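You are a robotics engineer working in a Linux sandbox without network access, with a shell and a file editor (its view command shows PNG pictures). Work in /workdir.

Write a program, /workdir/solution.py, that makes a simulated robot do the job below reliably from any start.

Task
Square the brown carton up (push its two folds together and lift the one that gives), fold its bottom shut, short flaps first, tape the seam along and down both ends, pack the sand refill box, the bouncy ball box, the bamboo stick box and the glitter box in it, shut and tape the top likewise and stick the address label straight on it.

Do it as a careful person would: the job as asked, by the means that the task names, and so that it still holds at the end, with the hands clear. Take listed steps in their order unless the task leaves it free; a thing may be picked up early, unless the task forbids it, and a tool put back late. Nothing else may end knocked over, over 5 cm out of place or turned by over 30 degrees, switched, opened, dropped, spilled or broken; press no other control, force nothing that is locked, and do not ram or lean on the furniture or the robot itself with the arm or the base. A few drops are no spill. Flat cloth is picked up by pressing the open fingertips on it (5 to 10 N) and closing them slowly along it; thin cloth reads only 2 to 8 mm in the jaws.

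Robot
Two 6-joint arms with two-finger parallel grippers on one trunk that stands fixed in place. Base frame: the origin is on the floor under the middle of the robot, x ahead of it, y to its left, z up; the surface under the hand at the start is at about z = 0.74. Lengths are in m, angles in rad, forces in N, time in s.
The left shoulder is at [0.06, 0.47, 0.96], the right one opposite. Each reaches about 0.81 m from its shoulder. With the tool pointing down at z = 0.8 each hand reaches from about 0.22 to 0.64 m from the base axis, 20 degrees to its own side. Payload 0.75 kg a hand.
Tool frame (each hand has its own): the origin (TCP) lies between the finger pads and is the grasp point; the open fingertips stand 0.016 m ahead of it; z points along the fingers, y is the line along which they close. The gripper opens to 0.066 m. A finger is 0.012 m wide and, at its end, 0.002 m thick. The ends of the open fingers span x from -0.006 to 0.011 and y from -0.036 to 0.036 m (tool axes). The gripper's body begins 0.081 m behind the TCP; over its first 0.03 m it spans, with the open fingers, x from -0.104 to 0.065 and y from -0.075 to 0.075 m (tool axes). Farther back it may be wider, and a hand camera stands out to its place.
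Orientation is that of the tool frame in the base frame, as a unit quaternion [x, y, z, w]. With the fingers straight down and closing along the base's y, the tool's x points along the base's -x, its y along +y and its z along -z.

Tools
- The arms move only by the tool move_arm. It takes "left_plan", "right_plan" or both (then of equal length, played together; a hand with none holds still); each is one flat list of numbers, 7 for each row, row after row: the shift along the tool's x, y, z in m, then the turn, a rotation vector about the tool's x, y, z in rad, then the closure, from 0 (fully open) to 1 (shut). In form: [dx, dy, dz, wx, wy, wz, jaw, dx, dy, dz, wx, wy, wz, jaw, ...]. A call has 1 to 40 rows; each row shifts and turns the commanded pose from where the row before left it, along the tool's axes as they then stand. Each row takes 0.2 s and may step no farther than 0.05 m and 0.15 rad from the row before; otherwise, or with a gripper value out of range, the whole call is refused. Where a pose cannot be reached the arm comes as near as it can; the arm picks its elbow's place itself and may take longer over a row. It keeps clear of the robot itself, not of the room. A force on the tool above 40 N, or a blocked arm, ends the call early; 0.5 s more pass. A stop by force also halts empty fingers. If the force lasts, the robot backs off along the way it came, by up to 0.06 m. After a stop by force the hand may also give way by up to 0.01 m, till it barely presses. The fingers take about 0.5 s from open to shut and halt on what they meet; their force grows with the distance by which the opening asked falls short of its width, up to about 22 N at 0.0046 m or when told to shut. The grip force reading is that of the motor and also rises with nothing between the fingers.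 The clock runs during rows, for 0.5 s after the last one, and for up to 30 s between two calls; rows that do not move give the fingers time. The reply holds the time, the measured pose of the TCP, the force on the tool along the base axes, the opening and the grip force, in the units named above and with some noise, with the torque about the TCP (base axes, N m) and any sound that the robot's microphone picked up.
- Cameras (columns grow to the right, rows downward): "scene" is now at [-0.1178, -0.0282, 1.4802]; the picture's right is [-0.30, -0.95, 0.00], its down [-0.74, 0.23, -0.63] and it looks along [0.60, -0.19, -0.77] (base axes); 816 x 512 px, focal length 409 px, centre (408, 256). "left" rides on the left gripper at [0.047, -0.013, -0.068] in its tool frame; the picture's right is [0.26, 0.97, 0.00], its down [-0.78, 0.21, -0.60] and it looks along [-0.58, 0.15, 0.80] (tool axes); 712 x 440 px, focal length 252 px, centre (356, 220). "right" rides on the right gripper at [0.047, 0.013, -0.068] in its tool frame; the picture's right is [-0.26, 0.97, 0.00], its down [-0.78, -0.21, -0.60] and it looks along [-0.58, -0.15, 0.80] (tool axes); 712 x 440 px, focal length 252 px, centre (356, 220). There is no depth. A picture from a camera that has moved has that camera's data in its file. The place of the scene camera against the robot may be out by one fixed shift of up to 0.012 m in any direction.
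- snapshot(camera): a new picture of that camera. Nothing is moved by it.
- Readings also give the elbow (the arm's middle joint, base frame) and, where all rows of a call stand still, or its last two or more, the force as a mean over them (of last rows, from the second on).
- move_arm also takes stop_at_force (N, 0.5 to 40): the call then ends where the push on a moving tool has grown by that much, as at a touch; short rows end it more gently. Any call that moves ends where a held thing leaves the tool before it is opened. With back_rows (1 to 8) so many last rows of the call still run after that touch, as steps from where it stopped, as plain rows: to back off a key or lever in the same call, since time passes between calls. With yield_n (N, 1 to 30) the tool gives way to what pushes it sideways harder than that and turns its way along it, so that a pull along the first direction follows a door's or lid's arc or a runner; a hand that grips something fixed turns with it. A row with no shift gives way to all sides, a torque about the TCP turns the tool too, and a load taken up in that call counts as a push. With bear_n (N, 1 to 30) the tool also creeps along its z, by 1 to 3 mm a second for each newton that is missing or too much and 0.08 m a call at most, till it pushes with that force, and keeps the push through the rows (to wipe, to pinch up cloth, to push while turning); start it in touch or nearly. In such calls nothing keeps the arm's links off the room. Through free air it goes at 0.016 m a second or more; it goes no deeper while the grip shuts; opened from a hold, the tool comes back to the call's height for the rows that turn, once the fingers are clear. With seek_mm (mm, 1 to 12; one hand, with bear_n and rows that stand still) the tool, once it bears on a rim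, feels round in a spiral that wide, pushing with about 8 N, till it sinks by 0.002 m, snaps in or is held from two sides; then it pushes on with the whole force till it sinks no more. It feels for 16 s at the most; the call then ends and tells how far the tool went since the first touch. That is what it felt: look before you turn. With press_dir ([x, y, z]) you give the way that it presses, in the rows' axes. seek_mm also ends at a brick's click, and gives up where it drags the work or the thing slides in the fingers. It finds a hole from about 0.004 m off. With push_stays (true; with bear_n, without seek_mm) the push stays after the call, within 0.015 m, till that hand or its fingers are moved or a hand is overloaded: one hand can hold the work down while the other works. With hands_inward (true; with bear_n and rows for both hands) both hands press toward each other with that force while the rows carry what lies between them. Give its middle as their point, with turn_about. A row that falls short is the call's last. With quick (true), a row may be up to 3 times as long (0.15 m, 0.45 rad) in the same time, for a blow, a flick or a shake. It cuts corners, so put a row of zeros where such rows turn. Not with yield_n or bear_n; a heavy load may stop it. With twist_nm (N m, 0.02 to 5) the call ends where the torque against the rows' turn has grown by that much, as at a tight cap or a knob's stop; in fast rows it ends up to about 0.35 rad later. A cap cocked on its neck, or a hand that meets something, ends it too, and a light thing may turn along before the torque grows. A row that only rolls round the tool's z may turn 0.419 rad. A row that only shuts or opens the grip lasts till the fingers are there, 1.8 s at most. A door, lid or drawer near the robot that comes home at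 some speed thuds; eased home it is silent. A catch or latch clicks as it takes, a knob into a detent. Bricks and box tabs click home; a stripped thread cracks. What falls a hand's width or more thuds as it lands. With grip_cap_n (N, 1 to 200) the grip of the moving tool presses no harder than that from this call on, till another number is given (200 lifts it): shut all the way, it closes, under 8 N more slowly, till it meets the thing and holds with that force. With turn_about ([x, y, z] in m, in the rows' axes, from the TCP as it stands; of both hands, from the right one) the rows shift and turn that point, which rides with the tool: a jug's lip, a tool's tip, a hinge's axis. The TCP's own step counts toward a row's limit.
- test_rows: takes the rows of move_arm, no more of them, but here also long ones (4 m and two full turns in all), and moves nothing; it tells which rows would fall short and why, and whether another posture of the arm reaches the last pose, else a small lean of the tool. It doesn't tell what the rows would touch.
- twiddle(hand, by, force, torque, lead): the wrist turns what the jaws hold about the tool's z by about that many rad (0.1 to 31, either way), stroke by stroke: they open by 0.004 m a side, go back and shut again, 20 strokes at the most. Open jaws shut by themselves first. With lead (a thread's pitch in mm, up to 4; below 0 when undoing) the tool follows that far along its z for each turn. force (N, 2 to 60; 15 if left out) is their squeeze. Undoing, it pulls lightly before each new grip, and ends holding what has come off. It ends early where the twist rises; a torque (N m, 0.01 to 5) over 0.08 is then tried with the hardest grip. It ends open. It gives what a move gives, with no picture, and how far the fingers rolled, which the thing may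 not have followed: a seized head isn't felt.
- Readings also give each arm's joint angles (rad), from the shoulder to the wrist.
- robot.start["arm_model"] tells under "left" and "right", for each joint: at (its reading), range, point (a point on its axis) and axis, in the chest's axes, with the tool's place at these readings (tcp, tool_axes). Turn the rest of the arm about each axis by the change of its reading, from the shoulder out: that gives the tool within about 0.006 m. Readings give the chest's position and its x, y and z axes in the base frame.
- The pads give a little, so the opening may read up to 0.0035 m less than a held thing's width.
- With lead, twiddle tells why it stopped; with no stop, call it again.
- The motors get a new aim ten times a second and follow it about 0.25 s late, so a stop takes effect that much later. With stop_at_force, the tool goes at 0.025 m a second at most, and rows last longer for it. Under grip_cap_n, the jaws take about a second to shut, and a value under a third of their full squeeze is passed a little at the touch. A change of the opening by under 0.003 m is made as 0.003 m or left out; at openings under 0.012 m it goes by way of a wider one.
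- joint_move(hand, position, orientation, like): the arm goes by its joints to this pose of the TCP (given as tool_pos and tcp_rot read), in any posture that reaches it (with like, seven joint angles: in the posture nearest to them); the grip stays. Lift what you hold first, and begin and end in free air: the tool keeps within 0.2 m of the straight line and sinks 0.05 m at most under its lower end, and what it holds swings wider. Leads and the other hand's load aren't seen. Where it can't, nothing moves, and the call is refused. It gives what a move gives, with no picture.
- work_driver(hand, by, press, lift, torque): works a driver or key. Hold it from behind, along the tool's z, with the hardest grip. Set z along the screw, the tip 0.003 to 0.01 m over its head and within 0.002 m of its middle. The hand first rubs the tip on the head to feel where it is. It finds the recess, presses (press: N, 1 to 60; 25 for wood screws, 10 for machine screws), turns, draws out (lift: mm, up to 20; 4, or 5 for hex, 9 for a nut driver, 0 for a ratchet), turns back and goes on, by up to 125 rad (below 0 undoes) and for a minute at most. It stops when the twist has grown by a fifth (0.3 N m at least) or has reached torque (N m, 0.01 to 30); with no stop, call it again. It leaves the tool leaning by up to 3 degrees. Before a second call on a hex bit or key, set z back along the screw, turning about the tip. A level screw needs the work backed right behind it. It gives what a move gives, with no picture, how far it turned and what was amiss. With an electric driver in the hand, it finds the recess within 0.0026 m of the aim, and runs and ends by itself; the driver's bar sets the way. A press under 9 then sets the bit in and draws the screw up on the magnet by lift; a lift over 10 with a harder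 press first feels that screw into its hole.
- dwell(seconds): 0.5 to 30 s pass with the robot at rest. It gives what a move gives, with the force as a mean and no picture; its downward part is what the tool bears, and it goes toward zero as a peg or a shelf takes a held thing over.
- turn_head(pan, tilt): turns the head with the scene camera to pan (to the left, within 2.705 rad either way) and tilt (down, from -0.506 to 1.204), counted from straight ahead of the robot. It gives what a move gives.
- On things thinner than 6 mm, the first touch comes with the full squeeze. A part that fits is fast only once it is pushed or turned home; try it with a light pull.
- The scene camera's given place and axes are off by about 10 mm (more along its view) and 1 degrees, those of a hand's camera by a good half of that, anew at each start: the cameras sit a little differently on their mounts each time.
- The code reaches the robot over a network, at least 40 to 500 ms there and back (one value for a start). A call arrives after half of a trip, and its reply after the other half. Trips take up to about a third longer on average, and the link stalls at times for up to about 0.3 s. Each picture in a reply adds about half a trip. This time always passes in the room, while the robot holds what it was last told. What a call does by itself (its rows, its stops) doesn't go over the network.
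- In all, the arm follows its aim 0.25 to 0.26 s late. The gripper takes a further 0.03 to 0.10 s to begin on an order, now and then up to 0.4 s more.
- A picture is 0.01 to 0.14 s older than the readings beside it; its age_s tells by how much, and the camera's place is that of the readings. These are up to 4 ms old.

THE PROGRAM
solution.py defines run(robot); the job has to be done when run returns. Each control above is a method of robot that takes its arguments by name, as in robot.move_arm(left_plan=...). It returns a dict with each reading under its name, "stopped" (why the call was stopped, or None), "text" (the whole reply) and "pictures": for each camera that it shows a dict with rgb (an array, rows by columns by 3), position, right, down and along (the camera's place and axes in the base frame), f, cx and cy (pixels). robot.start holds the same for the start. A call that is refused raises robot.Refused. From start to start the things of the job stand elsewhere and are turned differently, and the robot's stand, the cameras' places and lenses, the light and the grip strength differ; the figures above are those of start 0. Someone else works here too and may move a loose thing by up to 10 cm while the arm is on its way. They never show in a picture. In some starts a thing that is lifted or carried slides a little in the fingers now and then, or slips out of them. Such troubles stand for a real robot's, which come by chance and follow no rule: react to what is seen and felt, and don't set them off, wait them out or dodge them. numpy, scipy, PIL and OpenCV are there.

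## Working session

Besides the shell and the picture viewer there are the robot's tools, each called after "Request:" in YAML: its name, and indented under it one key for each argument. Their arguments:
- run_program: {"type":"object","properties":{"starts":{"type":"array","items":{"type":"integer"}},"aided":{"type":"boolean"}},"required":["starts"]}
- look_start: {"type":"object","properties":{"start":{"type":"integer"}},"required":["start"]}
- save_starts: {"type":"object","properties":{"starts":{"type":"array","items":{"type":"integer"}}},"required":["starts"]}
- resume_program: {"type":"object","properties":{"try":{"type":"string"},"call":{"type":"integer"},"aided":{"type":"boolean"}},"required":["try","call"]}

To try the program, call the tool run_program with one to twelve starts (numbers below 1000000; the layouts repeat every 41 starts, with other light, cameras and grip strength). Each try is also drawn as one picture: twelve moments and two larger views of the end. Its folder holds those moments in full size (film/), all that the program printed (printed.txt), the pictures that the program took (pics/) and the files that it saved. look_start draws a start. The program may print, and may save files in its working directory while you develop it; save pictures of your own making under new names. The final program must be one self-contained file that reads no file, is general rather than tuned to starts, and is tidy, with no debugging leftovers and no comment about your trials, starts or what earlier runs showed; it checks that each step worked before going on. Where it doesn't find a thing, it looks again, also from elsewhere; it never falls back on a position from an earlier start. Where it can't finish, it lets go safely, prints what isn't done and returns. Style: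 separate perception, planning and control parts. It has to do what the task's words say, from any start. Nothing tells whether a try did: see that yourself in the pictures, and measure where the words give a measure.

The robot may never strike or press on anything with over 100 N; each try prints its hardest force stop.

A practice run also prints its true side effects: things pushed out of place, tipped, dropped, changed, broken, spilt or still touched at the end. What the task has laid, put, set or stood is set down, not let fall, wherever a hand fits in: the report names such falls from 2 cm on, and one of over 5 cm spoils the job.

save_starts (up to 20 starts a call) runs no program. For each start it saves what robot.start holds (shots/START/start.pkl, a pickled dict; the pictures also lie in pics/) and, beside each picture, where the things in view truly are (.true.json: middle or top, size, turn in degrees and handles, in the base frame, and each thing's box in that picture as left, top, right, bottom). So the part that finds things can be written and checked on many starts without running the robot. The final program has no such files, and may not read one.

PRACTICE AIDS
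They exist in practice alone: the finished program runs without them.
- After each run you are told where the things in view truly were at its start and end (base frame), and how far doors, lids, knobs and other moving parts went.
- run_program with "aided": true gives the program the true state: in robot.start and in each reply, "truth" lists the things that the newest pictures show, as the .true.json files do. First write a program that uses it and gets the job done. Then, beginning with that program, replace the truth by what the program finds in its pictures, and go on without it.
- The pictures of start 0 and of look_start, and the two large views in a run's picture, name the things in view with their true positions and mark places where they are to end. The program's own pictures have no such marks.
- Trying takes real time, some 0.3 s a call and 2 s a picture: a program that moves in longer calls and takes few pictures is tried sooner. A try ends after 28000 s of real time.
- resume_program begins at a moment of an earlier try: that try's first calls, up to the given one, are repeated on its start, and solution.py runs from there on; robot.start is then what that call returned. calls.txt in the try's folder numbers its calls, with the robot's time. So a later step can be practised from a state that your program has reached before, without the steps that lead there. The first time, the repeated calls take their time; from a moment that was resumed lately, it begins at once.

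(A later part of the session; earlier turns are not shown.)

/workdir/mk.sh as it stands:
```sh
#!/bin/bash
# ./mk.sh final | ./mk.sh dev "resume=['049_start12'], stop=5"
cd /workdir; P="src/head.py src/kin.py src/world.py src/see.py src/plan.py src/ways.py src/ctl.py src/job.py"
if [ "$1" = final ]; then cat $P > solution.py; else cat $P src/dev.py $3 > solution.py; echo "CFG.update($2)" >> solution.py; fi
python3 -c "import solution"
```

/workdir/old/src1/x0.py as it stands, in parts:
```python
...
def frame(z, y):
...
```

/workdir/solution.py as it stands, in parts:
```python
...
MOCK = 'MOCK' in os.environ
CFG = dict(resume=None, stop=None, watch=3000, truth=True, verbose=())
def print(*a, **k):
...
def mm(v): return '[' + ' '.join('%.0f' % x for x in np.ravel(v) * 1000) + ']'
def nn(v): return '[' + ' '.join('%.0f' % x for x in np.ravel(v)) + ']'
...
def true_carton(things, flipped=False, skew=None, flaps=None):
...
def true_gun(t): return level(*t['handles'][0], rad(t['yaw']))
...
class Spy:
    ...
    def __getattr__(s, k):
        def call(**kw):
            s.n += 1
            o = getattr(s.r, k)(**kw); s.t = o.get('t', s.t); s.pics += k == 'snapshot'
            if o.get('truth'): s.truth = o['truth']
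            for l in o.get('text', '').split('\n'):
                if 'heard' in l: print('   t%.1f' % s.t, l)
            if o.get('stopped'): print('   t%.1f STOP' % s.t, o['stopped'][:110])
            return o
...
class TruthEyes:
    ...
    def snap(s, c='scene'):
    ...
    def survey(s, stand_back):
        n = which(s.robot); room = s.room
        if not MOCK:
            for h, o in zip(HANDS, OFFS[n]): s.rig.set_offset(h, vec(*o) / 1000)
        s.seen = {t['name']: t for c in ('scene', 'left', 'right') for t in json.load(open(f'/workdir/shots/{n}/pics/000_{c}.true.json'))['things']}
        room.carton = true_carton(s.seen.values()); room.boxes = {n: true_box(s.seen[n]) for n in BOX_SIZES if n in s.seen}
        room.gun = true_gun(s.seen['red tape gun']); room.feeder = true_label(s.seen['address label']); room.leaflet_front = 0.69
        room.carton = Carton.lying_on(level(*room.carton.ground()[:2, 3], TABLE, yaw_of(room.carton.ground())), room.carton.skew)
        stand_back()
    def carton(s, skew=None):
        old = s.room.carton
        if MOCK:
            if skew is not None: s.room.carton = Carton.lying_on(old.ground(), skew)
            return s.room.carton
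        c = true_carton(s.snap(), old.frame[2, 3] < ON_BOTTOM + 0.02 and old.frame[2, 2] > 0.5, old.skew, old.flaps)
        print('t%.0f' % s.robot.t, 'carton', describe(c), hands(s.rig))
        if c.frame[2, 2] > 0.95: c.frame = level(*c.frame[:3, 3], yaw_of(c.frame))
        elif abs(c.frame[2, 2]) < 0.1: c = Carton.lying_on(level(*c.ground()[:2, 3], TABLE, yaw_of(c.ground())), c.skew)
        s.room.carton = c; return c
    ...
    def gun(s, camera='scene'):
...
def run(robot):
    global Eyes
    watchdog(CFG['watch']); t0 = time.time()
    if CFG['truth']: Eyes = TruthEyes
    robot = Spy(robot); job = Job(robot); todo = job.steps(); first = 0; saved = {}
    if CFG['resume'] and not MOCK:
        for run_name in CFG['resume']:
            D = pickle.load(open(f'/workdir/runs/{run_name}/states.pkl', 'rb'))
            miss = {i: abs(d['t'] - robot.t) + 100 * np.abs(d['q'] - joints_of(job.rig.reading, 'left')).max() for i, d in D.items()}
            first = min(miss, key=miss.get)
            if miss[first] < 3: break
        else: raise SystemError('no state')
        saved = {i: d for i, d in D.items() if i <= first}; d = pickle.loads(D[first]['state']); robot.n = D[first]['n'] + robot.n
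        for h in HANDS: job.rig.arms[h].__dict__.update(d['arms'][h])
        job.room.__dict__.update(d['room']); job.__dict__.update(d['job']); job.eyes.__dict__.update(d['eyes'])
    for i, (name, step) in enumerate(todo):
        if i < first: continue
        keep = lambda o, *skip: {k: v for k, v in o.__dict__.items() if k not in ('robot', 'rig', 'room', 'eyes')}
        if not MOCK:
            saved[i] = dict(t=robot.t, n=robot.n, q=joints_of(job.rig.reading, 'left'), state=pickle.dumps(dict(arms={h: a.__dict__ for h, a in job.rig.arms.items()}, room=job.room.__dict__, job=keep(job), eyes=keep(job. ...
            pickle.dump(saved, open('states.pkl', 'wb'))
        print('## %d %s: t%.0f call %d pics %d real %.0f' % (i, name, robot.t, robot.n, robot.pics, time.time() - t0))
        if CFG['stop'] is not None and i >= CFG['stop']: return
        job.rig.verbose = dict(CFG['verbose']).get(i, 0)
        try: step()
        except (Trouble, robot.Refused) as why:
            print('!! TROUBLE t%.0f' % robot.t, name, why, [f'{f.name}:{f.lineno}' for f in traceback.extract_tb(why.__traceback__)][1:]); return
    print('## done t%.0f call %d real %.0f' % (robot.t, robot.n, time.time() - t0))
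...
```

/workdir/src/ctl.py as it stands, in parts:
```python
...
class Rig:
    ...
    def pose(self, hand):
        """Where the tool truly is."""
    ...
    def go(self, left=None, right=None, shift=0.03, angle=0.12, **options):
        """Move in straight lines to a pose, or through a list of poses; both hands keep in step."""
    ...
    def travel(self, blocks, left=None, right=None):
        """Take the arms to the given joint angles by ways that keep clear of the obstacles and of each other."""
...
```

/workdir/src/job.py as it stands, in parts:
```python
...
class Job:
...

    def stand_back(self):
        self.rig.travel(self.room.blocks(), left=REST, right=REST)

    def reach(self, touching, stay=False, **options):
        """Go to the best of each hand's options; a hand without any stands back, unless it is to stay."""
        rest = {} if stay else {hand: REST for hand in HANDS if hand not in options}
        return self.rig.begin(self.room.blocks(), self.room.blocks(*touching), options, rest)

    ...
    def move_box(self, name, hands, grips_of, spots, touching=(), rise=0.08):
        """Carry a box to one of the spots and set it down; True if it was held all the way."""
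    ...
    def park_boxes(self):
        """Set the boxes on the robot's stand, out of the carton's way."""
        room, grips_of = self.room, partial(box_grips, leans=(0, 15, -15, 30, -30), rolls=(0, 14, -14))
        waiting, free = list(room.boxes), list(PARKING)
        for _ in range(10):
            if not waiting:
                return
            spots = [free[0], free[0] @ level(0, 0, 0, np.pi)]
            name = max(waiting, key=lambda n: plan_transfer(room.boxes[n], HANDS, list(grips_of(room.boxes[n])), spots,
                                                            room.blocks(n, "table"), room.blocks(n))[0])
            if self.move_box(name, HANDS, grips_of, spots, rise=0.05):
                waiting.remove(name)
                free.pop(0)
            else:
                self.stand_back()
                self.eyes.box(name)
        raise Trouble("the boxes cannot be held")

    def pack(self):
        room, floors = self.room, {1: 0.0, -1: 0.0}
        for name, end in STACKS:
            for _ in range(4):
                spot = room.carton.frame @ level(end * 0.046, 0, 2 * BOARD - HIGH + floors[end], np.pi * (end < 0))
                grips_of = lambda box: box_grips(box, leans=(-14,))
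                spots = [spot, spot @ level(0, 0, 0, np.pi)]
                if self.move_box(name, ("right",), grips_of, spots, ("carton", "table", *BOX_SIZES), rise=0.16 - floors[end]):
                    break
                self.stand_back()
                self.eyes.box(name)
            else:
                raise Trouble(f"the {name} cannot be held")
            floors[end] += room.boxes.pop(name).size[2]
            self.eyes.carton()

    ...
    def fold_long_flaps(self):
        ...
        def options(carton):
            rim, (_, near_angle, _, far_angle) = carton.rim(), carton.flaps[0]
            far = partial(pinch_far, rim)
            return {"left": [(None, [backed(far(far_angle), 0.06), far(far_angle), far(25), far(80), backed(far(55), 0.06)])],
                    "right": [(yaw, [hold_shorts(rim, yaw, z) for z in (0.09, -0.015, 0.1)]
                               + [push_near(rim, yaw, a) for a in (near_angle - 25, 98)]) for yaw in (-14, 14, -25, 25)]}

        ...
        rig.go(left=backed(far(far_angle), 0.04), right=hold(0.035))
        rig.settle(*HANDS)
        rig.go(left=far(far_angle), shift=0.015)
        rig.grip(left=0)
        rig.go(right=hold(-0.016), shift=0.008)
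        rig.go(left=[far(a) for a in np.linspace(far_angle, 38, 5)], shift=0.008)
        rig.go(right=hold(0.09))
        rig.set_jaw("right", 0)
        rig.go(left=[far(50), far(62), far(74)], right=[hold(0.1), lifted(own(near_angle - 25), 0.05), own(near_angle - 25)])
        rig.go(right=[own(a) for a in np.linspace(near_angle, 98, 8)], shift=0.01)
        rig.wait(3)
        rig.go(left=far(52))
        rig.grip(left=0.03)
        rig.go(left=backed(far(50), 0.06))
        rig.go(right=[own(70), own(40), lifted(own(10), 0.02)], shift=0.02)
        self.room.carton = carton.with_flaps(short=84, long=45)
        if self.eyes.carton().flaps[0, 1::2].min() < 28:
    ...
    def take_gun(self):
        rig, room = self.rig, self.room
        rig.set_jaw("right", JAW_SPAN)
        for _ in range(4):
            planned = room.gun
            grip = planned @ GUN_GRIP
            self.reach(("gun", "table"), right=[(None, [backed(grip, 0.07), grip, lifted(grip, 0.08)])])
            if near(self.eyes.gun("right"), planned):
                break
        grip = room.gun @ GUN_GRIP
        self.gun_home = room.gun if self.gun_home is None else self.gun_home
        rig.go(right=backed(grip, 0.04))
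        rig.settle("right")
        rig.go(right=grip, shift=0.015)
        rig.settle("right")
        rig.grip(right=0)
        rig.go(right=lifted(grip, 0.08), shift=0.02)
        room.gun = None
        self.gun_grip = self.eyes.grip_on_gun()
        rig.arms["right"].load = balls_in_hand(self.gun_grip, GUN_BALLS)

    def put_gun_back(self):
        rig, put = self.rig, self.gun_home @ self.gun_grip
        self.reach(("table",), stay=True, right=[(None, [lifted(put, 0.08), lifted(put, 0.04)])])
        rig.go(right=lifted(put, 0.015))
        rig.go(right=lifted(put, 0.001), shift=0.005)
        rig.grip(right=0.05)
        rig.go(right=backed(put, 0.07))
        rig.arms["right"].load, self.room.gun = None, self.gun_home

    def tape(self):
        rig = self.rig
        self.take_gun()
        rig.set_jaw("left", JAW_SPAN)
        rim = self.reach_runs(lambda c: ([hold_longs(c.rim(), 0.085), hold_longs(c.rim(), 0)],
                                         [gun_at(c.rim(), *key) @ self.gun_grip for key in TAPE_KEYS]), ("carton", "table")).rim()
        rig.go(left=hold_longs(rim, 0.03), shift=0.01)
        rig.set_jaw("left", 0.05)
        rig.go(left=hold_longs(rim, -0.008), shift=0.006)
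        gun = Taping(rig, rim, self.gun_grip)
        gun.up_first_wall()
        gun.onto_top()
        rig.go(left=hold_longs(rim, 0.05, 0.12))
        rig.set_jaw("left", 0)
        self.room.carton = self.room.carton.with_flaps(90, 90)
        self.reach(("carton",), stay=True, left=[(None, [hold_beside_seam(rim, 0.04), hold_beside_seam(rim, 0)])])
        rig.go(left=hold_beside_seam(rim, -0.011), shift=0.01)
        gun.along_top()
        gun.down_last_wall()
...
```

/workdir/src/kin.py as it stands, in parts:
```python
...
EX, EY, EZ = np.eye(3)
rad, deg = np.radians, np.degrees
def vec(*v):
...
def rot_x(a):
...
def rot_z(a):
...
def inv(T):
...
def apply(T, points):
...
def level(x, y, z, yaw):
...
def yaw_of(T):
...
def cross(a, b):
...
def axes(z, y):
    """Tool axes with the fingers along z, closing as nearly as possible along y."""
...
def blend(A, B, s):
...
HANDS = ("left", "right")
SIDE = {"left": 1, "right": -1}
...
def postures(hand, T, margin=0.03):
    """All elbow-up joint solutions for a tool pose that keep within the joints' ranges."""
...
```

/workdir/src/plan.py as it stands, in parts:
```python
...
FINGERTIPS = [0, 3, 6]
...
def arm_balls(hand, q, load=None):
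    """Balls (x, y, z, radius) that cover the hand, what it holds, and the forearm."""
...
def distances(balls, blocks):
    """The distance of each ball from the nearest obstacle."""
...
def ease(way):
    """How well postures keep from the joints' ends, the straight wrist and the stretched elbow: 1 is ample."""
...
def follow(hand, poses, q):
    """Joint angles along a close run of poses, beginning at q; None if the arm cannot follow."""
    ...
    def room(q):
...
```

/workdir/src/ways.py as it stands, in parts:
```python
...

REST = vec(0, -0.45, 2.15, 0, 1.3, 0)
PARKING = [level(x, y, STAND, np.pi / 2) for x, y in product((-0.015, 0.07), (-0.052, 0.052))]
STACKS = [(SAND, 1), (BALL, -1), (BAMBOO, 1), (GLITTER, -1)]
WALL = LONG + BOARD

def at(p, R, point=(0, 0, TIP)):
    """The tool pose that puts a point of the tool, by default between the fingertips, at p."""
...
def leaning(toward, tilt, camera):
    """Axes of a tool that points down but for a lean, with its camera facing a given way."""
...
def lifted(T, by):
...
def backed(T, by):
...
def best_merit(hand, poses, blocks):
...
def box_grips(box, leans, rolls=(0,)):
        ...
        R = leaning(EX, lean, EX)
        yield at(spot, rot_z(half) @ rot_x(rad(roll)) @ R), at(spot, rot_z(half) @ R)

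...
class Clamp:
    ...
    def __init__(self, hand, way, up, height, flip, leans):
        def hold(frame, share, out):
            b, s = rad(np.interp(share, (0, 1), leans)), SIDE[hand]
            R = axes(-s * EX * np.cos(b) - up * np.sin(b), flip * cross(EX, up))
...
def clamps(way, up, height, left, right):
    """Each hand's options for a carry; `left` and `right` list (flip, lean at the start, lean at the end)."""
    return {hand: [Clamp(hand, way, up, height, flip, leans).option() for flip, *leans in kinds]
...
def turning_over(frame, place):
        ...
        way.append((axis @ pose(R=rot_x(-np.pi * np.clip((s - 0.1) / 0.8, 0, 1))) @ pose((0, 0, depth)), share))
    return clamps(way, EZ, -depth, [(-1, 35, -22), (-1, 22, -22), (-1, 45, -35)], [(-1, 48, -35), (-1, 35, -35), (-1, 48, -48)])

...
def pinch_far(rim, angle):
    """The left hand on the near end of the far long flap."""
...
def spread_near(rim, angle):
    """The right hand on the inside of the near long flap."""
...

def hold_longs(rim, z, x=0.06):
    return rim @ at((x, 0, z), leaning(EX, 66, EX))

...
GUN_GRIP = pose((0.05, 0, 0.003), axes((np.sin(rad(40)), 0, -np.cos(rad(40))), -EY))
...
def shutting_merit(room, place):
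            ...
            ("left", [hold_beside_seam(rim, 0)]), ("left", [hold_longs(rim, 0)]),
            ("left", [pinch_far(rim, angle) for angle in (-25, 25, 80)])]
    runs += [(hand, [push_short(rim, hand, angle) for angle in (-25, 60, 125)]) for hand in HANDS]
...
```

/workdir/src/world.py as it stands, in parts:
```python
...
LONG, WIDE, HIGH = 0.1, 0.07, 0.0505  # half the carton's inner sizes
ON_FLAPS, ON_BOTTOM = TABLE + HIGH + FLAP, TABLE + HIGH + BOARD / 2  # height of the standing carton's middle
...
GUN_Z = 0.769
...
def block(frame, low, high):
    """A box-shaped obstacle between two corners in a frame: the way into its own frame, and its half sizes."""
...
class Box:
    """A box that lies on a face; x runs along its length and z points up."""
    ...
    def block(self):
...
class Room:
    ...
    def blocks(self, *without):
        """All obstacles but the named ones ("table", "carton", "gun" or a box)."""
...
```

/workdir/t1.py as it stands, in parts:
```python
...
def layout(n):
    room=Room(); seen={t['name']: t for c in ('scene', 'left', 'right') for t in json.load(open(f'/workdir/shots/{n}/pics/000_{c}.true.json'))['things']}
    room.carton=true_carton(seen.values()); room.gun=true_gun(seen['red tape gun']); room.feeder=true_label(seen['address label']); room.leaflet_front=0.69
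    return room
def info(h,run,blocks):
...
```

```bash
cd /workdir; python3 - <<'E'
s=open('src/ways.py').read()
s=s.replace("for angle in (-25, 25, 80)","for angle in (-25, 25, 68)")
s=s.replace('''def hold_longs(rim, z, x=0.06):
    return rim @ at((x, 0, z), leaning(EX, 66, EX))''','''def hold_longs(rim, z, x=0.06, y=0.0):
    return rim @ at((x, y, z), leaning(EX, 66, EX))''')
open('src/ways.py','w').write(s)
s=open('src/job.py').read()
s=s.replace("far(25), far(80),","far(25), far(68),").replace("far(62), far(74)]","far(60), far(70)]")
s=s.replace("rig.go(left=hold_longs(rim, 0.03), shift=0.01)","rig.go(left=[hold_longs(rim, 0.06, y=-0.006), hold_longs(rim, 0.03, y=-0.004)], shift=0.01)")
open('src/job.py','w').write(s)
E
./mk.sh dev "" && time timeout 500 python3 mock.py 12 -v
```

```text
## 0 look round: t0 call 0 pics 0 real 0
## 1 make room: t3 call 1 pics 0 real 0
## 2 square the carton up: t83 call 57 pics 0 real 0
   low merit {'left': 1.0, 'right': 0.3}
## 3 stand the carton up: t142 call 86 pics 0 real 1
## 4 fold the bottom's short flaps: t161 call 94 pics 0 real 1
## 5 fold the bottom's long flaps: t184 call 101 pics 0 real 1
## 6 tape the bottom: t218 call 117 pics 0 real 1
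   low merit {'right': -0.02}
!! TROUBLE t218 tape the bottom the right hand cannot work at [ 0.43 -0.47  0.85] ['tape:1378', 'take_gun:1352', 'reach:1022', 'begin:43', 'begin:942']
real	0m1.604s
user	0m1.739s
sys	0m0.056s
```

```bash
cd /workdir; cat > t2.py <<'E'
from t1 import *
for n in range(31):
  try: room=layout(n)
  except KeyError as e: print(n,e); continue
  B=room.blocks('gun','table','carton'); g=room.gun@GUN_GRIP
  print(n,mm(room.gun[:2,3]),round(deg(yaw_of(room.gun))),[[q[2:].round(2) for q in postures('right',T,0) if q[4]>0] for T in (backed(g,0.07),g,lifted(g,0.08))], round(best_merit('right',[backed(g,0.05),g,lifted(g,0.05)],B),2))
E
python3 t2.py | sed 's/array//g; s/[()]//g; s/  */ /g'
```

```text
0 'red tape gun'
1 'red tape gun'
2 'red tape gun'
3 'red tape gun'
4 'red tape gun'
5 [358 -469] 16 [[[2.72, 2.29, 0.39, 0.45]], [[2.57, 2.65, 0.51, 0.15]], [[2.57, 1.98, 0.26, 0.86]]] 0.93
6 'red tape gun'
7 'red tape gun'
8 'red tape gun'
9 'red tape gun'
10 'red tape gun'
11 'red tape gun'
12 [380 -478] 5 [[[2.67, 2.75, 0.31, 0.23]], [[2.51, 2.92, 0.45, 0.08]], [[2.5 , 2.43, 0.15, 0.59]]] 0.54
13 'red tape gun'
14 'red tape gun'
15 'red tape gun'
16 'red tape gun'
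17 'red tape gun'
18 [419 -533] 20 [[[2.43, 1.66, 0.46, 0.85]], [[2.3 , 2.01, 0.45, 0.56]], [[2.29, 1.41, 0.41, 1.21]]] 1.0
19 'red tape gun'
20 'red tape gun'
21 'red tape gun'
22 'red tape gun'
23 'red tape gun'
24 [380 -478] 5 [[[2.67, 2.75, 0.31, 0.23]], [[2.51, 2.92, 0.45, 0.08]], [[2.5 , 2.43, 0.15, 0.59]]] 0.54
25 [375 -501] 19 [[[2.62, 1.92, 0.44, 0.64]], [[2.49, 2.33, 0.49, 0.3 ]], [[2.48, 1.66, 0.35, 1.03]]] 1.0
26 'red tape gun'
27 'red tape gun'
28 'red tape gun'
29 'red tape gun'
30 'red tape gun'
```

```bash
cd /workdir; sed -n '/^def run/,$p' runs/009_start12/solution.py; cat an3.py an4.py; cat cam.py mont.py
```

```text
def run(robot):
    a=X(robot); a.v=False; rng=np.random.default_rng(1); rec=[]
    C=vec(0.448,-0.13,0.75)
    def sample(h):
        for k in range(3000):
            z=unit(vec(*rng.normal(0,0.45,2),-1)); yaw=rng.uniform(-np.pi,np.pi)
            R=axes(z,[np.cos(yaw),np.sin(yaw),0])
            look=R@unit(vec(-0.3,0,0.95))
            p=C+vec(*rng.normal(0,0.04,2),0)-look*rng.uniform(0.2,0.3)-R@CAMP
            T=pose(p,R); q0=a.q(h); q=inverse(h,T,q0,0.15)
            if q is None or p[2]<0.875 or p[0]>0.56 or q[4]<0.3 or q[2]<0.65 or look[2]>-0.65 or np.abs(q-q0).max()>2.2: continue
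            if min(forward(h,q0+(q-q0)*t)[2,3] for t in np.linspace(0.2,1,7))<0.855: continue
            if max(forward(h,q0+(q-q0)*t)[0,3] for t in np.linspace(0.2,1,7))>0.58: continue
            return T
        return park[h]
    park={'left':pose([0.33,0.33,1.0],down(0)),'right':pose([0.33,-0.5,1.0],down(0))}
    a.jgo(**park)
    for h in HANDS:
        for i in range(11):
            a.jgo(**{h:sample(h)})
            if i%3==0:
                for d in rng.normal(0,0.008,(3,3)): a.go(**{h:shifted(a.cmd[h],d)},step=0.005)
            if i%5==0:
                a.go(**{h:a.cmd[h]}); a.play(**{h:[a.cmd[h]]*10})
            p=a.snap(h); rec.append((h,p,a.log[-1][1]))
        a.jgo(**{h:park[h]})
    rec.append(('scene',a.snap(),a.log[-1][1]))
    pickle.dump((a.log,rec),open('sysid.pkl','wb'))
exec(open('src/kin.py').read()+open('src/ctl.py').read()); import pickle; tool_of=read_pose
from cam import *
from scipy.optimize import least_squares
from scipy.ndimage import map_coordinates, gaussian_filter
import glob
def campose(c): 
    R=np.array([c['right'],c['down'],c['along']]).T; u,s,v=np.linalg.svd(R); return pose(c['position'],u@v)
def pr(T,c,P):
    d=apply(inv(T),P); z=np.maximum(d[:,2],1e-3); return np.stack([c['cx']+c['f']*d[:,0]/z,c['cy']+c['f']*d[:,1]/z],1)
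def model(m):
    a,b,yr,yl,ys,yw,ylw=m
    E=[((0.448+a,-0.14,.753),(0.448+a,-0.32,.753),(1,0,0)),((0.448-a,-0.14,.753),(0.448-a,-0.32,.753),(-1,0,0)),
       ((0.448+.055,yr,.753),(0.448+.115,yr,.753),(0,-1,0)),((0.448-.055,yr,.753),(0.448-.115,yr,.753),(0,-1,0)),
       ((0.448-.045,yw,.753),(0.448+.045,yw,.753),(0,-1,0)),
       ((0.448+.055,yl,.748),(0.448+.11,yl,.748),(0,1,0)),((0.448-.055,yl,.748),(0.448-.11,yl,.748),(0,1,0)),
       ((0.448+b,-0.12,.752),(0.448+b,0,.748),(1,0,0)),((0.448-b,-0.12,.752),(0.448-b,0,.748),(-1,0,0))]
    P=[];N=[];D=[]
    for p,q,n in E:
        p=np.array(p);q=np.array(q)
        for t in np.linspace(0,1,12): P.append(p+(q-p)*t);N.append(n);D.append(unit(q-p))
    return np.array(P),np.array(N,float),np.array(D)
M0=[0.121,0.117,-0.327,0.004,0,-0.331,0]
def match(T,c,w,m=M0):
    P,N,D=model(m); uv=pr(T,c,P); t=pr(T,c,P+D*0.002)-uv; n=np.stack([t[:,1],-t[:,0]],1); n/=np.linalg.norm(n,axis=1)[:,None]
    n*=np.sign(((pr(T,c,P+N*0.002)-uv)*n).sum(1))[:,None]
    s=np.arange(-w-9,w+9.1,0.5); S=uv[:,None]+n[:,None]*s[None,:,None]
    im=c['im']; f=lambda I:map_coordinates(I,[S[...,1]-.5,S[...,0]-.5],order=1,cval=np.nan)
    B=f(im[...,0]-im[...,2]); C=f((im[...,0]-im[...,1])/(im[...,0]+im[...,1]+20))
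    g=np.nan_to_num(B[:,16:-20]-B[:,20:-16]); ok=(C[:,10:-26]>0.04)&(C[:,36:]<-0.03)
    g=np.where(ok,g,0); i=g.argmax(1); good=g.max(1)>15
    return good,uv+n*s[i+18][:,None],n
out={}
for d in sorted(glob.glob('runs/009*')):
    log,rec=pickle.load(open(d+'/sysid.pkl','rb')); L=[]
    for h,c,o in rec:
        c['im']=gaussian_filter(c['rgb'].astype(float),(0.7,0.7,0)); T0=campose(c); x=np.zeros(6)
        F=lambda x:T0@pose(x[:3],turn(x[3:]))
        P=model(M0)[0]
        for w in (50,35,20,10,5):
            g,uv,n=match(F(x),c,w)
            r=least_squares(lambda x:np.r_[((pr(F(x),c,P[g])-uv[g])*n[g]).sum(1),x[:3]/0.01,x[3:]/0.05],x,loss='soft_l1',f_scale=w/10); x=r.x
        L.append((h,c,o,T0,g,uv,n,F(x)))
    out[d]=L
for L in out.values():
    for l in L: l[1].pop('im');l[1].pop('rgb')
pickle.dump(out,open('v/cal.pkl','wb'))
for d,L in out.items():
    for h,c,o,T0,g,uv,n,T in L[::2]:
        if h=='scene': print(d[-2:],h,g.sum(),(T[:3,3]-T0[:3,3])*1000,deg(turn_of(T[:3,:3]@T0[:3,:3].T))); continue
        A=tool_of(o,h); B=T@inv(T0)@A; D=inv(A)@B
        if d.endswith('21'): print(h[0],g.sum(),'base',np.round((B[:3,3]-A[:3,3])*1000),deg(turn_of(B[:3,:3]@A[:3,:3].T)).round(1),'tool',np.round(D[:3,3]*1000),deg(turn_of(D[:3,:3])).round(1))
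exec(open('an3.py').read().split('out={}')[0])
out=pickle.load(open('v/cal.pkl','rb'))
def grav(h,q):
    T,e,w,ax=chain(h,q); S=SHOULDER[h]
    ms=[((S+e)/2,0.8),((e+w)/2,0.75),(w+0.09*T[:3,2]-0.015*T[:3,0],0.75)]
    org=[S,S,e,e,w,w]; first=[0,0,1,1,2,2]
    return np.array([sum(np.cross(p-org[j],[0,0,-9.81*m])@ax[j] for p,m in ms[first[j]:]) for j in range(6)])
def fit(use):
  tot=[]
  for d,L in out.items():
    for h in HANDS:
        S=[l for l in L if l[0]==h and l[4].sum()>35]
        pre=[(joints_of(o,h),inv(tool_of(o,h))@T0,grav(h,joints_of(o,h))) for _,c,o,T0,*r in S]
        P=model(M0)[0]
        sig=np.r_[[0.03]*6,[0.004]*3,[0.012]*3,[0.005]*3,[0.04]*3,[0.02]*6,[0.02]*6]*np.repeat(np.array(use)+1e-6,[6,6,6,6,6])
        def res(x,full=True):
            x=x*sig; R=[]
            for (q,C,tau),(_,c,o,T0,g,uv,n,_) in zip(pre,S):
                dq=x[:6]+x[18:24]*tau+x[24:30]*np.tanh(tau/0.05)
                T=tool_of(o,h)@inv(forward(h,q))@forward(h,q+dq)@pose(x[12:15],turn(x[15:18]))@C@pose(x[6:9],turn(x[9:12]))
                R.append(((pr(T,c,P[g])-uv[g])*n[g]).sum(1))
            return np.concatenate(R)
        r=least_squares(lambda x:np.r_[res(x),x*2],np.zeros(30),loss='soft_l1'); x=r.x*sig*1000
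        print(d[-2:],h[0],'med px %.2f'%np.median(np.abs(res(r.x))),*[np.round(x[k*6:k*6+6]).astype(int) for k in range(5) if use[k]])
for use in ([1,1,0,0,0],): print(use); fit(use)
import json, numpy as np, cv2
from PIL import Image
def load(f):
    f=f.replace('.png','')
    c=json.load(open(f+'.json')); c={k:(np.array(v,float) if isinstance(v,list) else v) for k,v in c.items()}
    c['rgb']=np.array(Image.open(f+'.png').convert('RGB')); return c
def ray(c,u,v): return c['along']+c['right']*(u-c['cx'])/c['f']+c['down']*(v-c['cy'])/c['f']
def hit(c,u,v,z):
    d=ray(c,u,v); return c['position']+d*(z-c['position'][2])/d[2]
def proj(c,P):
    d=np.asarray(P,float)-c['position']; z=d@c['along']
    return np.stack([c['cx']+c['f']*(d@c['right'])/z,c['cy']+c['f']*(d@c['down'])/z],-1)
def top(c,z,x0,x1,y0,y1,res=0.001,grid=0.05):
    X,Y=np.meshgrid(np.arange(x1,x0,-res),np.arange(y1,y0,-res),indexing='ij')
    uv=proj(c,np.stack([X,Y,X*0+z],-1)).astype(np.float32)
    im=cv2.remap(c['rgb'],uv[...,0]-.5,uv[...,1]-.5,cv2.INTER_CUBIC)
    if grid:
        for x in np.arange(np.ceil(x0/grid)*grid,x1,grid):
            r=int((x1-x)/res); im[min(r,len(im)-1),::3]=(0,0,255); cv2.putText(im,'%.2f'%x,(0,r),0,0.35,(255,255,0))
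        for y in np.arange(np.ceil(y0/grid)*grid,y1,grid):
            r=int((y1-y)/res); im[::3,min(r,im.shape[1]-1)]=(0,0,255); cv2.putText(im,'%.2f'%y,(r,10),0,0.35,(255,255,0))
    return im
import sys
from PIL import Image
def mont(files, cols, out, scale=1.0, crop=None):
    ims=[Image.open(f).convert('RGB') for f in files]
    if crop: ims=[i.crop(crop) for i in ims]
    w=int(max(i.width for i in ims)*scale);h=int(max(i.height for i in ims)*scale)
    rows=(len(ims)+cols-1)//cols
    M=Image.new('RGB',(w*cols,h*rows))
    for k,i in enumerate(ims):
        M.paste(i.resize((int(i.width*scale),int(i.height*scale)),Image.LANCZOS),((k%cols)*w,(k//cols)*h))
    M.save(out)
if __name__=='__main__':
    mont(sys.argv[4:],int(sys.argv[2]),sys.argv[1],float(sys.argv[3]))
```

```bash
cd /workdir; ls runs/047_start12/pics | head -8; head -c 600 runs/047_start12/calls.txt; python3 - <<'E'
s=open('src/job.py').read()
s=s.replace("[backed(grip, 0.07), grip, lifted(grip, 0.08)]","[backed(grip, 0.06), grip, lifted(grip, 0.035)]").replace("rig.go(right=lifted(grip, 0.08), shift=0.02)","rig.go(right=lifted(grip, 0.035), shift=0.015)")
s=s.replace("""        self.reach(("table",), stay=True, right=[(None, [lifted(put, 0.08), lifted(put, 0.04)])])
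        rig.go(right=lifted(put, 0.015))""","""        self.reach(("table",), stay=True, right=[(None, [lifted(put, 0.035), put, backed(put, 0.06)])])
        rig.go(right=lifted(put, 0.015))""").replace("backed(put, 0.07)","backed(put, 0.06)")
open('src/job.py','w').write(s)
s=open('src/dev.py').read()
s=s.replace("""        room.gun = true_gun(s.seen['red tape gun']); room.feeder""","""        room.feeder""")
s=s.replace("""        stand_back()
""","""        stand_back()
        if not MOCK: s.robot.turn_head(pan=-0.15, tilt=1.0); s.snap()
        room.gun = true_gun(s.seen['red tape gun']) if 'red tape gun' in s.seen else level(0.38, min(-0.478, room.carton.frame[1, 3] - 0.3), GUN_Z, 0.1)
""")
s=s.replace("""            if o.get('truth'): s.truth = o['truth']
""","""            if k == 'snapshot' and not MOCK:
                pic = o['pictures'][kw['camera']]; job = s.job
                rec = dict(camera=kw['camera'], n=s.n, step=s.step, tag=[f.name for f in traceback.extract_stack()][-7:-1], reading={a: b for a, b in o.items() if a not in ('pictures', 'text')}, pic={a: b for a, b in pic.items() if a != 'rgb'},
                           room=job.room.__dict__, offsets={h: job.rig.arms[h].offset for h in HANDS}, jpg=cv2.imencode('.png', np.asarray(pic['rgb']))[1] if CFG['keep'] else None)
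                with open('looks.pkl', 'ab') as f: pickle.dump(rec, f)
""")
s=s.replace("truth=True, verbose=())","truth=True, verbose=(), keep=False, extra=False)")
s=s.replace("job = Job(robot); todo","job = robot.job = Job(robot); todo").replace("        job.rig.verbose = dict","        robot.step = i; job.rig.verbose = dict")
s=s.replace("        c = true_carton(s.snap(), old","        if CFG['extra']: s.snap('left'); s.snap('right')\n        c = true_carton(s.snap(), old")
open('src/dev.py','w').write(s)
E
./mk.sh dev "" && time timeout 500 python3 mock.py 12 -v | tail -22
```

```text
324_left.json
324_left.png
331_scene.json
331_scene.png
343_scene.json
343_scene.png
345_scene.json
345_scene.png
1 0.1 s snapshot
2 1.9 s move_arm
3 3.1 s move_arm
4 3.9 s move_arm
5 4.7 s move_arm
6 5.8 s move_arm
7 7.0 s move_arm
8 10.0 s move_arm
9 12.0 s move_arm
10 13.6 s move_arm
11 13.7 s snapshot
12 17.1 s move_arm
13 18.1 s move_arm
14 19.1 s move_arm
15 19.9 s move_arm
16 21.4 s move_arm
17 22.3 s move_arm
18 23.1 s move_arm
19 24.7 s move_arm
20 25.5 s move_arm
21 26.3 s move_arm
22 27.3 s move_arm
23 27.4 s snapshot
24 28.6 s move_arm
25 28.7 s snapshot
26 30.2 s move_arm
27 30.2 s snapshot
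28 32.1 s move_arm
29 32.1 s snapshot
30 33.8 s move_arm
31 33.9 s snapshot
32 35.1 s move_arm
33 36.3 ## 0 look round: t0 call 0 pics 0 real 0
## 1 make room: t3 call 1 pics 0 real 0
## 2 square the carton up: t83 call 57 pics 0 real 0
   low merit {'left': 1.0, 'right': 0.3}
## 3 stand the carton up: t142 call 86 pics 0 real 1
## 4 fold the bottom's short flaps: t161 call 94 pics 0 real 1
## 5 fold the bottom's long flaps: t184 call 101 pics 0 real 1
## 6 tape the bottom: t218 call 117 pics 0 real 1
## 7 turn the carton over: t298 call 153 pics 0 real 2
!! TROUBLE t298 turn the carton over there is no place at which to pack the carton ['turn_over:1257']
real	0m8.828s
user	0m8.980s
sys	0m0.048s
```

```bash
cd /workdir; cat > t2.py <<'E'
from t1 import *
room=layout(12); B=room.blocks('carton'); F=level(0.39,-0.11,ON_FLAPS,rad(133))
for x,y,psi in ((0.39,-0.10,105),(0.39,-0.12,105)):
  place=level(x,y,ON_BOTTOM,rad(psi)); rim=lifted(place,HIGH)
  for h,r in [("left", [pinch_far(rim, 0), pinch_far(rim, -55)]),("right", [spread_near(rim, 15), spread_near(rim, -55)])]: print(h,info(h,r,B))
  for h,o in turning_over(F,place).items():
    for k,r in o: print(h,info(h,r,B))
E
python3 t2.py; cat an15.py | head -40
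```

```text
left ['ease 1.60 clr 0.024 q3min 1.34 |q5|min 0.60 q2max 0.90 |q6|max 2.35', 'ease 1.60 clr 0.024 q3min 1.34 |q5|min 0.60 q2max 0.90 |q6|max 1.91']
right ['ease 2.13 clr 0.101 q3min 1.56 |q5|min 0.88 q2max 0.38 |q6|max 2.47']
left ['x', 'ease 1.05 clr -0.022 q3min 1.85 |q5|min 0.36 q2max 0.63 |q6|max 2.56']
left ['x', 'ease 0.94 clr -0.020 q3min 1.96 |q5|min 0.66 q2max 0.64 |q6|max 2.86']
left ['x', 'ease 0.59 clr -0.001 q3min 1.74 |q5|min 0.27 q2max 0.60 |q6|max 1.88']
right ['x', 'ease 0.26 clr 0.009 q3min 1.09 |q5|min 1.12 q2max 0.88 |q6|max 2.35']
right ['x', 'x']
right ['x', 'x']
left ['ease 1.44 clr 0.024 q3min 1.28 |q5|min 0.56 q2max 0.93 |q6|max 2.31', 'ease 1.44 clr 0.024 q3min 1.28 |q5|min 0.56 q2max 0.93 |q6|max 1.95']
right ['ease 2.28 clr 0.101 q3min 1.64 |q5|min 0.86 q2max 0.33 |q6|max 2.50']
left ['x', 'ease 1.05 clr -0.022 q3min 1.85 |q5|min 0.36 q2max 0.66 |q6|max 2.56']
left ['x', 'ease 0.94 clr -0.020 q3min 1.91 |q5|min 0.65 q2max 0.66 |q6|max 2.86']
left ['x', 'ease 0.59 clr -0.001 q3min 1.74 |q5|min 0.27 q2max 0.61 |q6|max 1.88']
right ['x', 'ease 0.17 clr 0.005 q3min 1.09 |q5|min 1.15 q2max 0.88 |q6|max 2.37']
right ['x', 'x']
right ['x', 'x']
from an14 import *
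def flipway(h,A0,A1,way,fl,b0,b1,dyaw,zt=0.905):
    sd={'left':1,'right':-1}[h]
    def hold(s,out):
        F=blend(A0,A1,np.clip((s-0.15)/0.7,0,1)); F[2,3]=np.interp(s,[0,0.15,0.4,0.6,0.85,1],[A0[2,3],A0[2,3]+0.04,zt,zt,A1[2,3]+0.04,A1[2,3]])
        F=F@pose(R=rot_z(rad(dyaw)*np.interp(s,[0.03,0.3,0.7,0.97],[0,1,1,0]))@rot_x(way*np.pi*np.clip((s-0.1)/0.8,0,1)))
        b=rad(np.interp(s,[0.1,0.9],[b0,-b1])); z=-sd*EX*np.cos(b)-EZ*np.sin(b)
        return F@at([sd*(0.1035+out),0,0],axes(z,fl*EY))
    return [hold(0,0.03)]+[hold(s,-0.005) for s in np.linspace(0,1,21)]+[hold(1,0.03)]
if __name__=='__main__':
  for cx,cy,psi in ((0.40,-0.11,133),):
    for psi2,c2 in ((133,(cx,cy)),(105,(cx,cy)),(90,(cx,-0.09))):
        A0=pose([cx,cy,0.828],rot_z(rad(psi))); A1=pose([*c2,0.831],rot_z(rad(psi2)))
        for dyaw in (0,-20):
          for way in (1,-1):
            o=''
            for h in HANDS:
                r=max((rate(h,[flipway(h,A0,A1,way,fl,b0,b1,dyaw)]),fl,b0,b1) for fl in(1,-1) for b0 in (22,35,48) for b1 in (22,35,48))
                o+=' %s %s fl%d b%d/%d'%(h[0],np.round(r[0],2),*r[1:])
            print(psi2,dyaw,way,o)
```

```bash
cd /workdir; cat > t3.py <<'E'
from t1 import *
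import sys
from multiprocessing import Pool
room=layout(12); room.boxes={i:Box(lifted(p,0.018),(0.08,0.05,0.036)) for i,p in enumerate(PARKING)}; room.feeder=level(0.58,0.10,0.815,0); room.leaflet_front=0.64
B=room.blocks('carton')
BODY=np.array([block(np.eye(4),(-WALL,-0.0735,-0.1205),(WALL,0.0735,0.052))])
def way_of(first,last,phi,depth,top=0.905,n=17):
    a=first@pose((0,0,-depth)); b=last@pose((0,0,-depth))@pose(R=rot_x(-phi)); out=[]
    for s in np.linspace(0,1,n):
        share=np.clip((s-0.12)/0.76,0,1); ax=blend(a,b,share); ax[2,3]=np.interp(s,(0,0.15,0.4,0.6,0.85,1),(a[2,3],a[2,3]+0.04,top,top,b[2,3]+0.04,b[2,3]))
        out.append((ax@pose(R=rot_x(phi*np.clip((s-0.1)/0.8,0,1)))@pose((0,0,depth)),share))
    return out
def merit(h,way,depth,g,leans):
    s=SIDE[h]; up=rot_x(rad(g))@EZ
    def hold(F,sh,out):
        b=rad(np.interp(sh,(0,0.5,1),leans)); return F@at((s*(WALL+out),0,-depth),axes(-s*EX*np.cos(b)-up*np.sin(b),cross(EX,up)))
    run=[hold(*way[0],0.03)]+[hold(*w,0) for w in way]+[hold(*way[-1],0.03)]; best=-3
    fr=[way[0][0]]+[w[0] for w in way]+[way[-1][0]]
    for q in postures(h,run[0]):
        w=follow(h,run,q)
        if w is None: continue
        w=w[1:]; b=np.array([arm_balls(h,q) for q in w]); b[:,FINGERTIPS,3]-=0.012
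        own=min(distances(np.column_stack([apply(inv(F),bb[[2,5,7,10,11,12],:3]),bb[[2,5,7,10,11,12],3]]),BODY).min() for F,bb in zip(fr,b))
        best=max(best,min(ease(w),distances(b.reshape(-1,4),B).min()/0.02,own/0.01))
    return best
def best(h,way,depth,gs):
    rng=np.random.default_rng(0); top=(-9,)
    for g in gs:
        C=[(merit(h,way,depth,g,l),g,l) for l in product((-40,0,40),repeat=3)]; c=max(C)
        for st in (12,12,6,6):
            c=max([c]+[(merit(h,way,depth,g,l),g,l) for k in range(3) for d in (st,-st) for l in [tuple(np.clip(np.array(c[2])+d*np.eye(3)[k],-52,52))]])
        top=max(top,c)
    return '%s %.2f g%d %s'%(h[0],top[0],top[1],nn(top[2]))
F0=level(0.39,-0.11,ON_FLAPS,rad(133))
def job(k):
    psi,sg,depth=k; last=level(0.39,-0.11,ON_BOTTOM,rad(psi))@pose(R=rot_x(np.pi)); w=way_of(F0,last,sg*np.pi,depth)
    gs=(0,180,25,-25,155,205) if depth>0.03 else (0,180,45,-45,135,225,90,270)
    return k,[best(h,w,depth,gs) for h in HANDS]
if __name__=='__main__':
  with Pool(2) as p:
    for r in p.imap(job,list(product((133,105,85),(1,-1),(0.033,0.012)))): print(r,flush=True)
E
time timeout 500 python3 t3.py
```

```text
((133, 1, 0.033), ['l 0.14 g205 [-52 -22 34]', 'r 0.52 g155 [-28 12 46]'])
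((133, 1, 0.012), ['l 0.91 g225 [-46 6 40]', 'r 0.46 g180 [-22 46 40]'])
((133, -1, 0.033), ['l 0.15 g155 [-52 18 40]', 'r 0.51 g-25 [46 12 -28]'])
((133, -1, 0.012), ['l 0.18 g45 [18 34 -52]', 'r -1.40 g90 [-16 40 52]'])
((105, 1, 0.033), ['l 0.45 g25 [40 52 -24]', 'r 1.23 g155 [-34 12 46]'])
((105, 1, 0.012), ['l 1.06 g225 [-46 18 40]', 'r 1.47 g-45 [34 0 -28]'])
((105, -1, 0.033), ['l 1.06 g0 [34 6 -28]', 'r 1.19 g0 [46 40 -22]'])
((105, -1, 0.012), ['l 1.19 g45 [28 24 -40]', 'r 1.26 g0 [52 40 -28]'])
((85, 1, 0.033), ['l 0.45 g25 [40 52 -16]', 'r 1.46 g155 [-46 0 40]'])
((85, 1, 0.012), ['l 1.06 g225 [-46 0 18]', 'r 1.80 g-45 [40 12 -34]'])
((85, -1, 0.033), ['l 1.06 g0 [34 34 -40]', 'r 1.19 g0 [46 46 -28]'])
((85, -1, 0.012), ['l 0.99 g0 [52 34 -34]', 'r 1.26 g0 [52 52 -28]'])
real	0m9.440s
user	0m16.743s
sys	0m0.113s
```

```bash
cd /workdir; python3 - <<'E'
s=open('src/ways.py').read()
s=s.replace("np.interp(share, (0, 1), leans)","np.interp(share, np.linspace(0, 1, len(leans)), leans)")
s=s.replace("list (flip, lean at the start, lean at the end).","list (flip, leans from the start to the end).")
s=s.replace("[(-1, 35, -22), (-1, 22, -22), (-1, 45, -35)], [(-1, 48, -35), (-1, 35, -35), (-1, 48, -48)])","[(1, 34, 6, -28), (1, 34, 30, -38)], [(1, 46, 38, -24), (1, 40, 25, -30)])")
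open('src/ways.py','w').write(s)
E
./mk.sh dev "" && time timeout 500 python3 mock.py 12 -v | tail -n +9
```

```text
## 7 turn the carton over: t298 call 153 pics 0 real 2
   jump left
## 8 spread the top flaps: t332 call 165 pics 0 real 2
## 9 pack the boxes: t356 call 177 pics 0 real 2
   low merit {'right': 0.42}
   jump left
   low merit {'right': 0.16}
## 10 set the carton for shutting: t455 call 236 pics 0 real 2
   jump left
## 11 fold the top's short flaps: t476 call 247 pics 0 real 3
## 12 fold the top's long flaps: t498 call 254 pics 0 real 3
## 13 tape the top: t532 call 270 pics 0 real 3
   jump left
## 14 stick the label on: t618 call 308 pics 0 real 4
!! TROUBLE t618 stick the label on not written ['label:1404']
real	0m4.433s
user	0m4.569s
sys	0m0.060s
```

```bash
cd /workdir; python3 - <<'E'
s=open('src/ways.py').read()
s=s.replace("yield at(spot, rot_z(half) @ rot_x(rad(roll)) @ R), at(spot, rot_z(half) @ R)","yield at(spot, rot_z(half) @ rot_x(rad(roll)) @ R), at(spot, R)")
open('src/ways.py','w').write(s)
s=open('src/job.py').read()
s=s.replace("""                spots = [spot, spot @ level(0, 0, 0, np.pi)]
                if self.move_box(name, ("right",), grips_of, spots,""","""                if self.move_box(name, ("right",), grips_of, [spot],""")
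s=s.replace("rest = {} if stay else {hand: REST for hand in HANDS if hand not in options}","rest = {} if stay else {hand: aside(self.rig.arms[hand].aim) for hand in HANDS if hand not in options}")
s=s.replace("""    def stand_back(self):
        self.rig.travel(self.room.blocks(), left=REST, right=REST)""","""    def stand_back(self):
        self.rig.travel(self.room.blocks(), **{hand: aside(self.rig.arms[hand].aim) for hand in HANDS})""")
open('src/job.py','w').write(s)
s=open('src/ways.py').read()
s=s.replace("REST = vec(0, -0.45, 2.15, 0, 1.3, 0)\n","")
s=s.replace('''def at(p, R,''','''def aside(q):
    """A posture out of the way and out of the picture, with the wrist much as it is at q."""
    return vec(0, -0.45, 2.15, q[3], np.sign(q[4]) * np.clip(abs(q[4]), 0.5, 1.3), q[5])


def at(p, R,''')
open('src/ways.py','w').write(s)
E
./mk.sh dev "verbose={2:1,4:2,5:2,7:2,8:2,9:1,10:1,11:2,12:2},extra=True,stop=14" && time timeout 500 python3 mock.py 12 21 24
```

```text
12 t 607 2:low merit {'left': 1.0, 'right': 0.3} | 7:jump left | 9:low merit {'right': 0.42} | 9:low merit {'right': 0.16} | 14:!! TROUBLE t607 stick the label on not written ['label:1407']
21 t 613 2:low merit {'left': 1.0, 'right': 0.28} | 7:jump left | 9:low merit {'right': 0.42} | 9:low merit {'right': 0.16} | 14:!! TROUBLE t613 stick the label on not written ['label:1407']
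24 t 609 2:low merit {'left': 1.0, 'right': 0.3} | 7:jump left | 9:low merit {'right': 0.42} | 9:low merit {'right': 0.16} | 14:!! TROUBLE t609 stick the label on not written ['label:1407']
real	0m12.737s
user	0m12.799s
sys	0m0.118s
```

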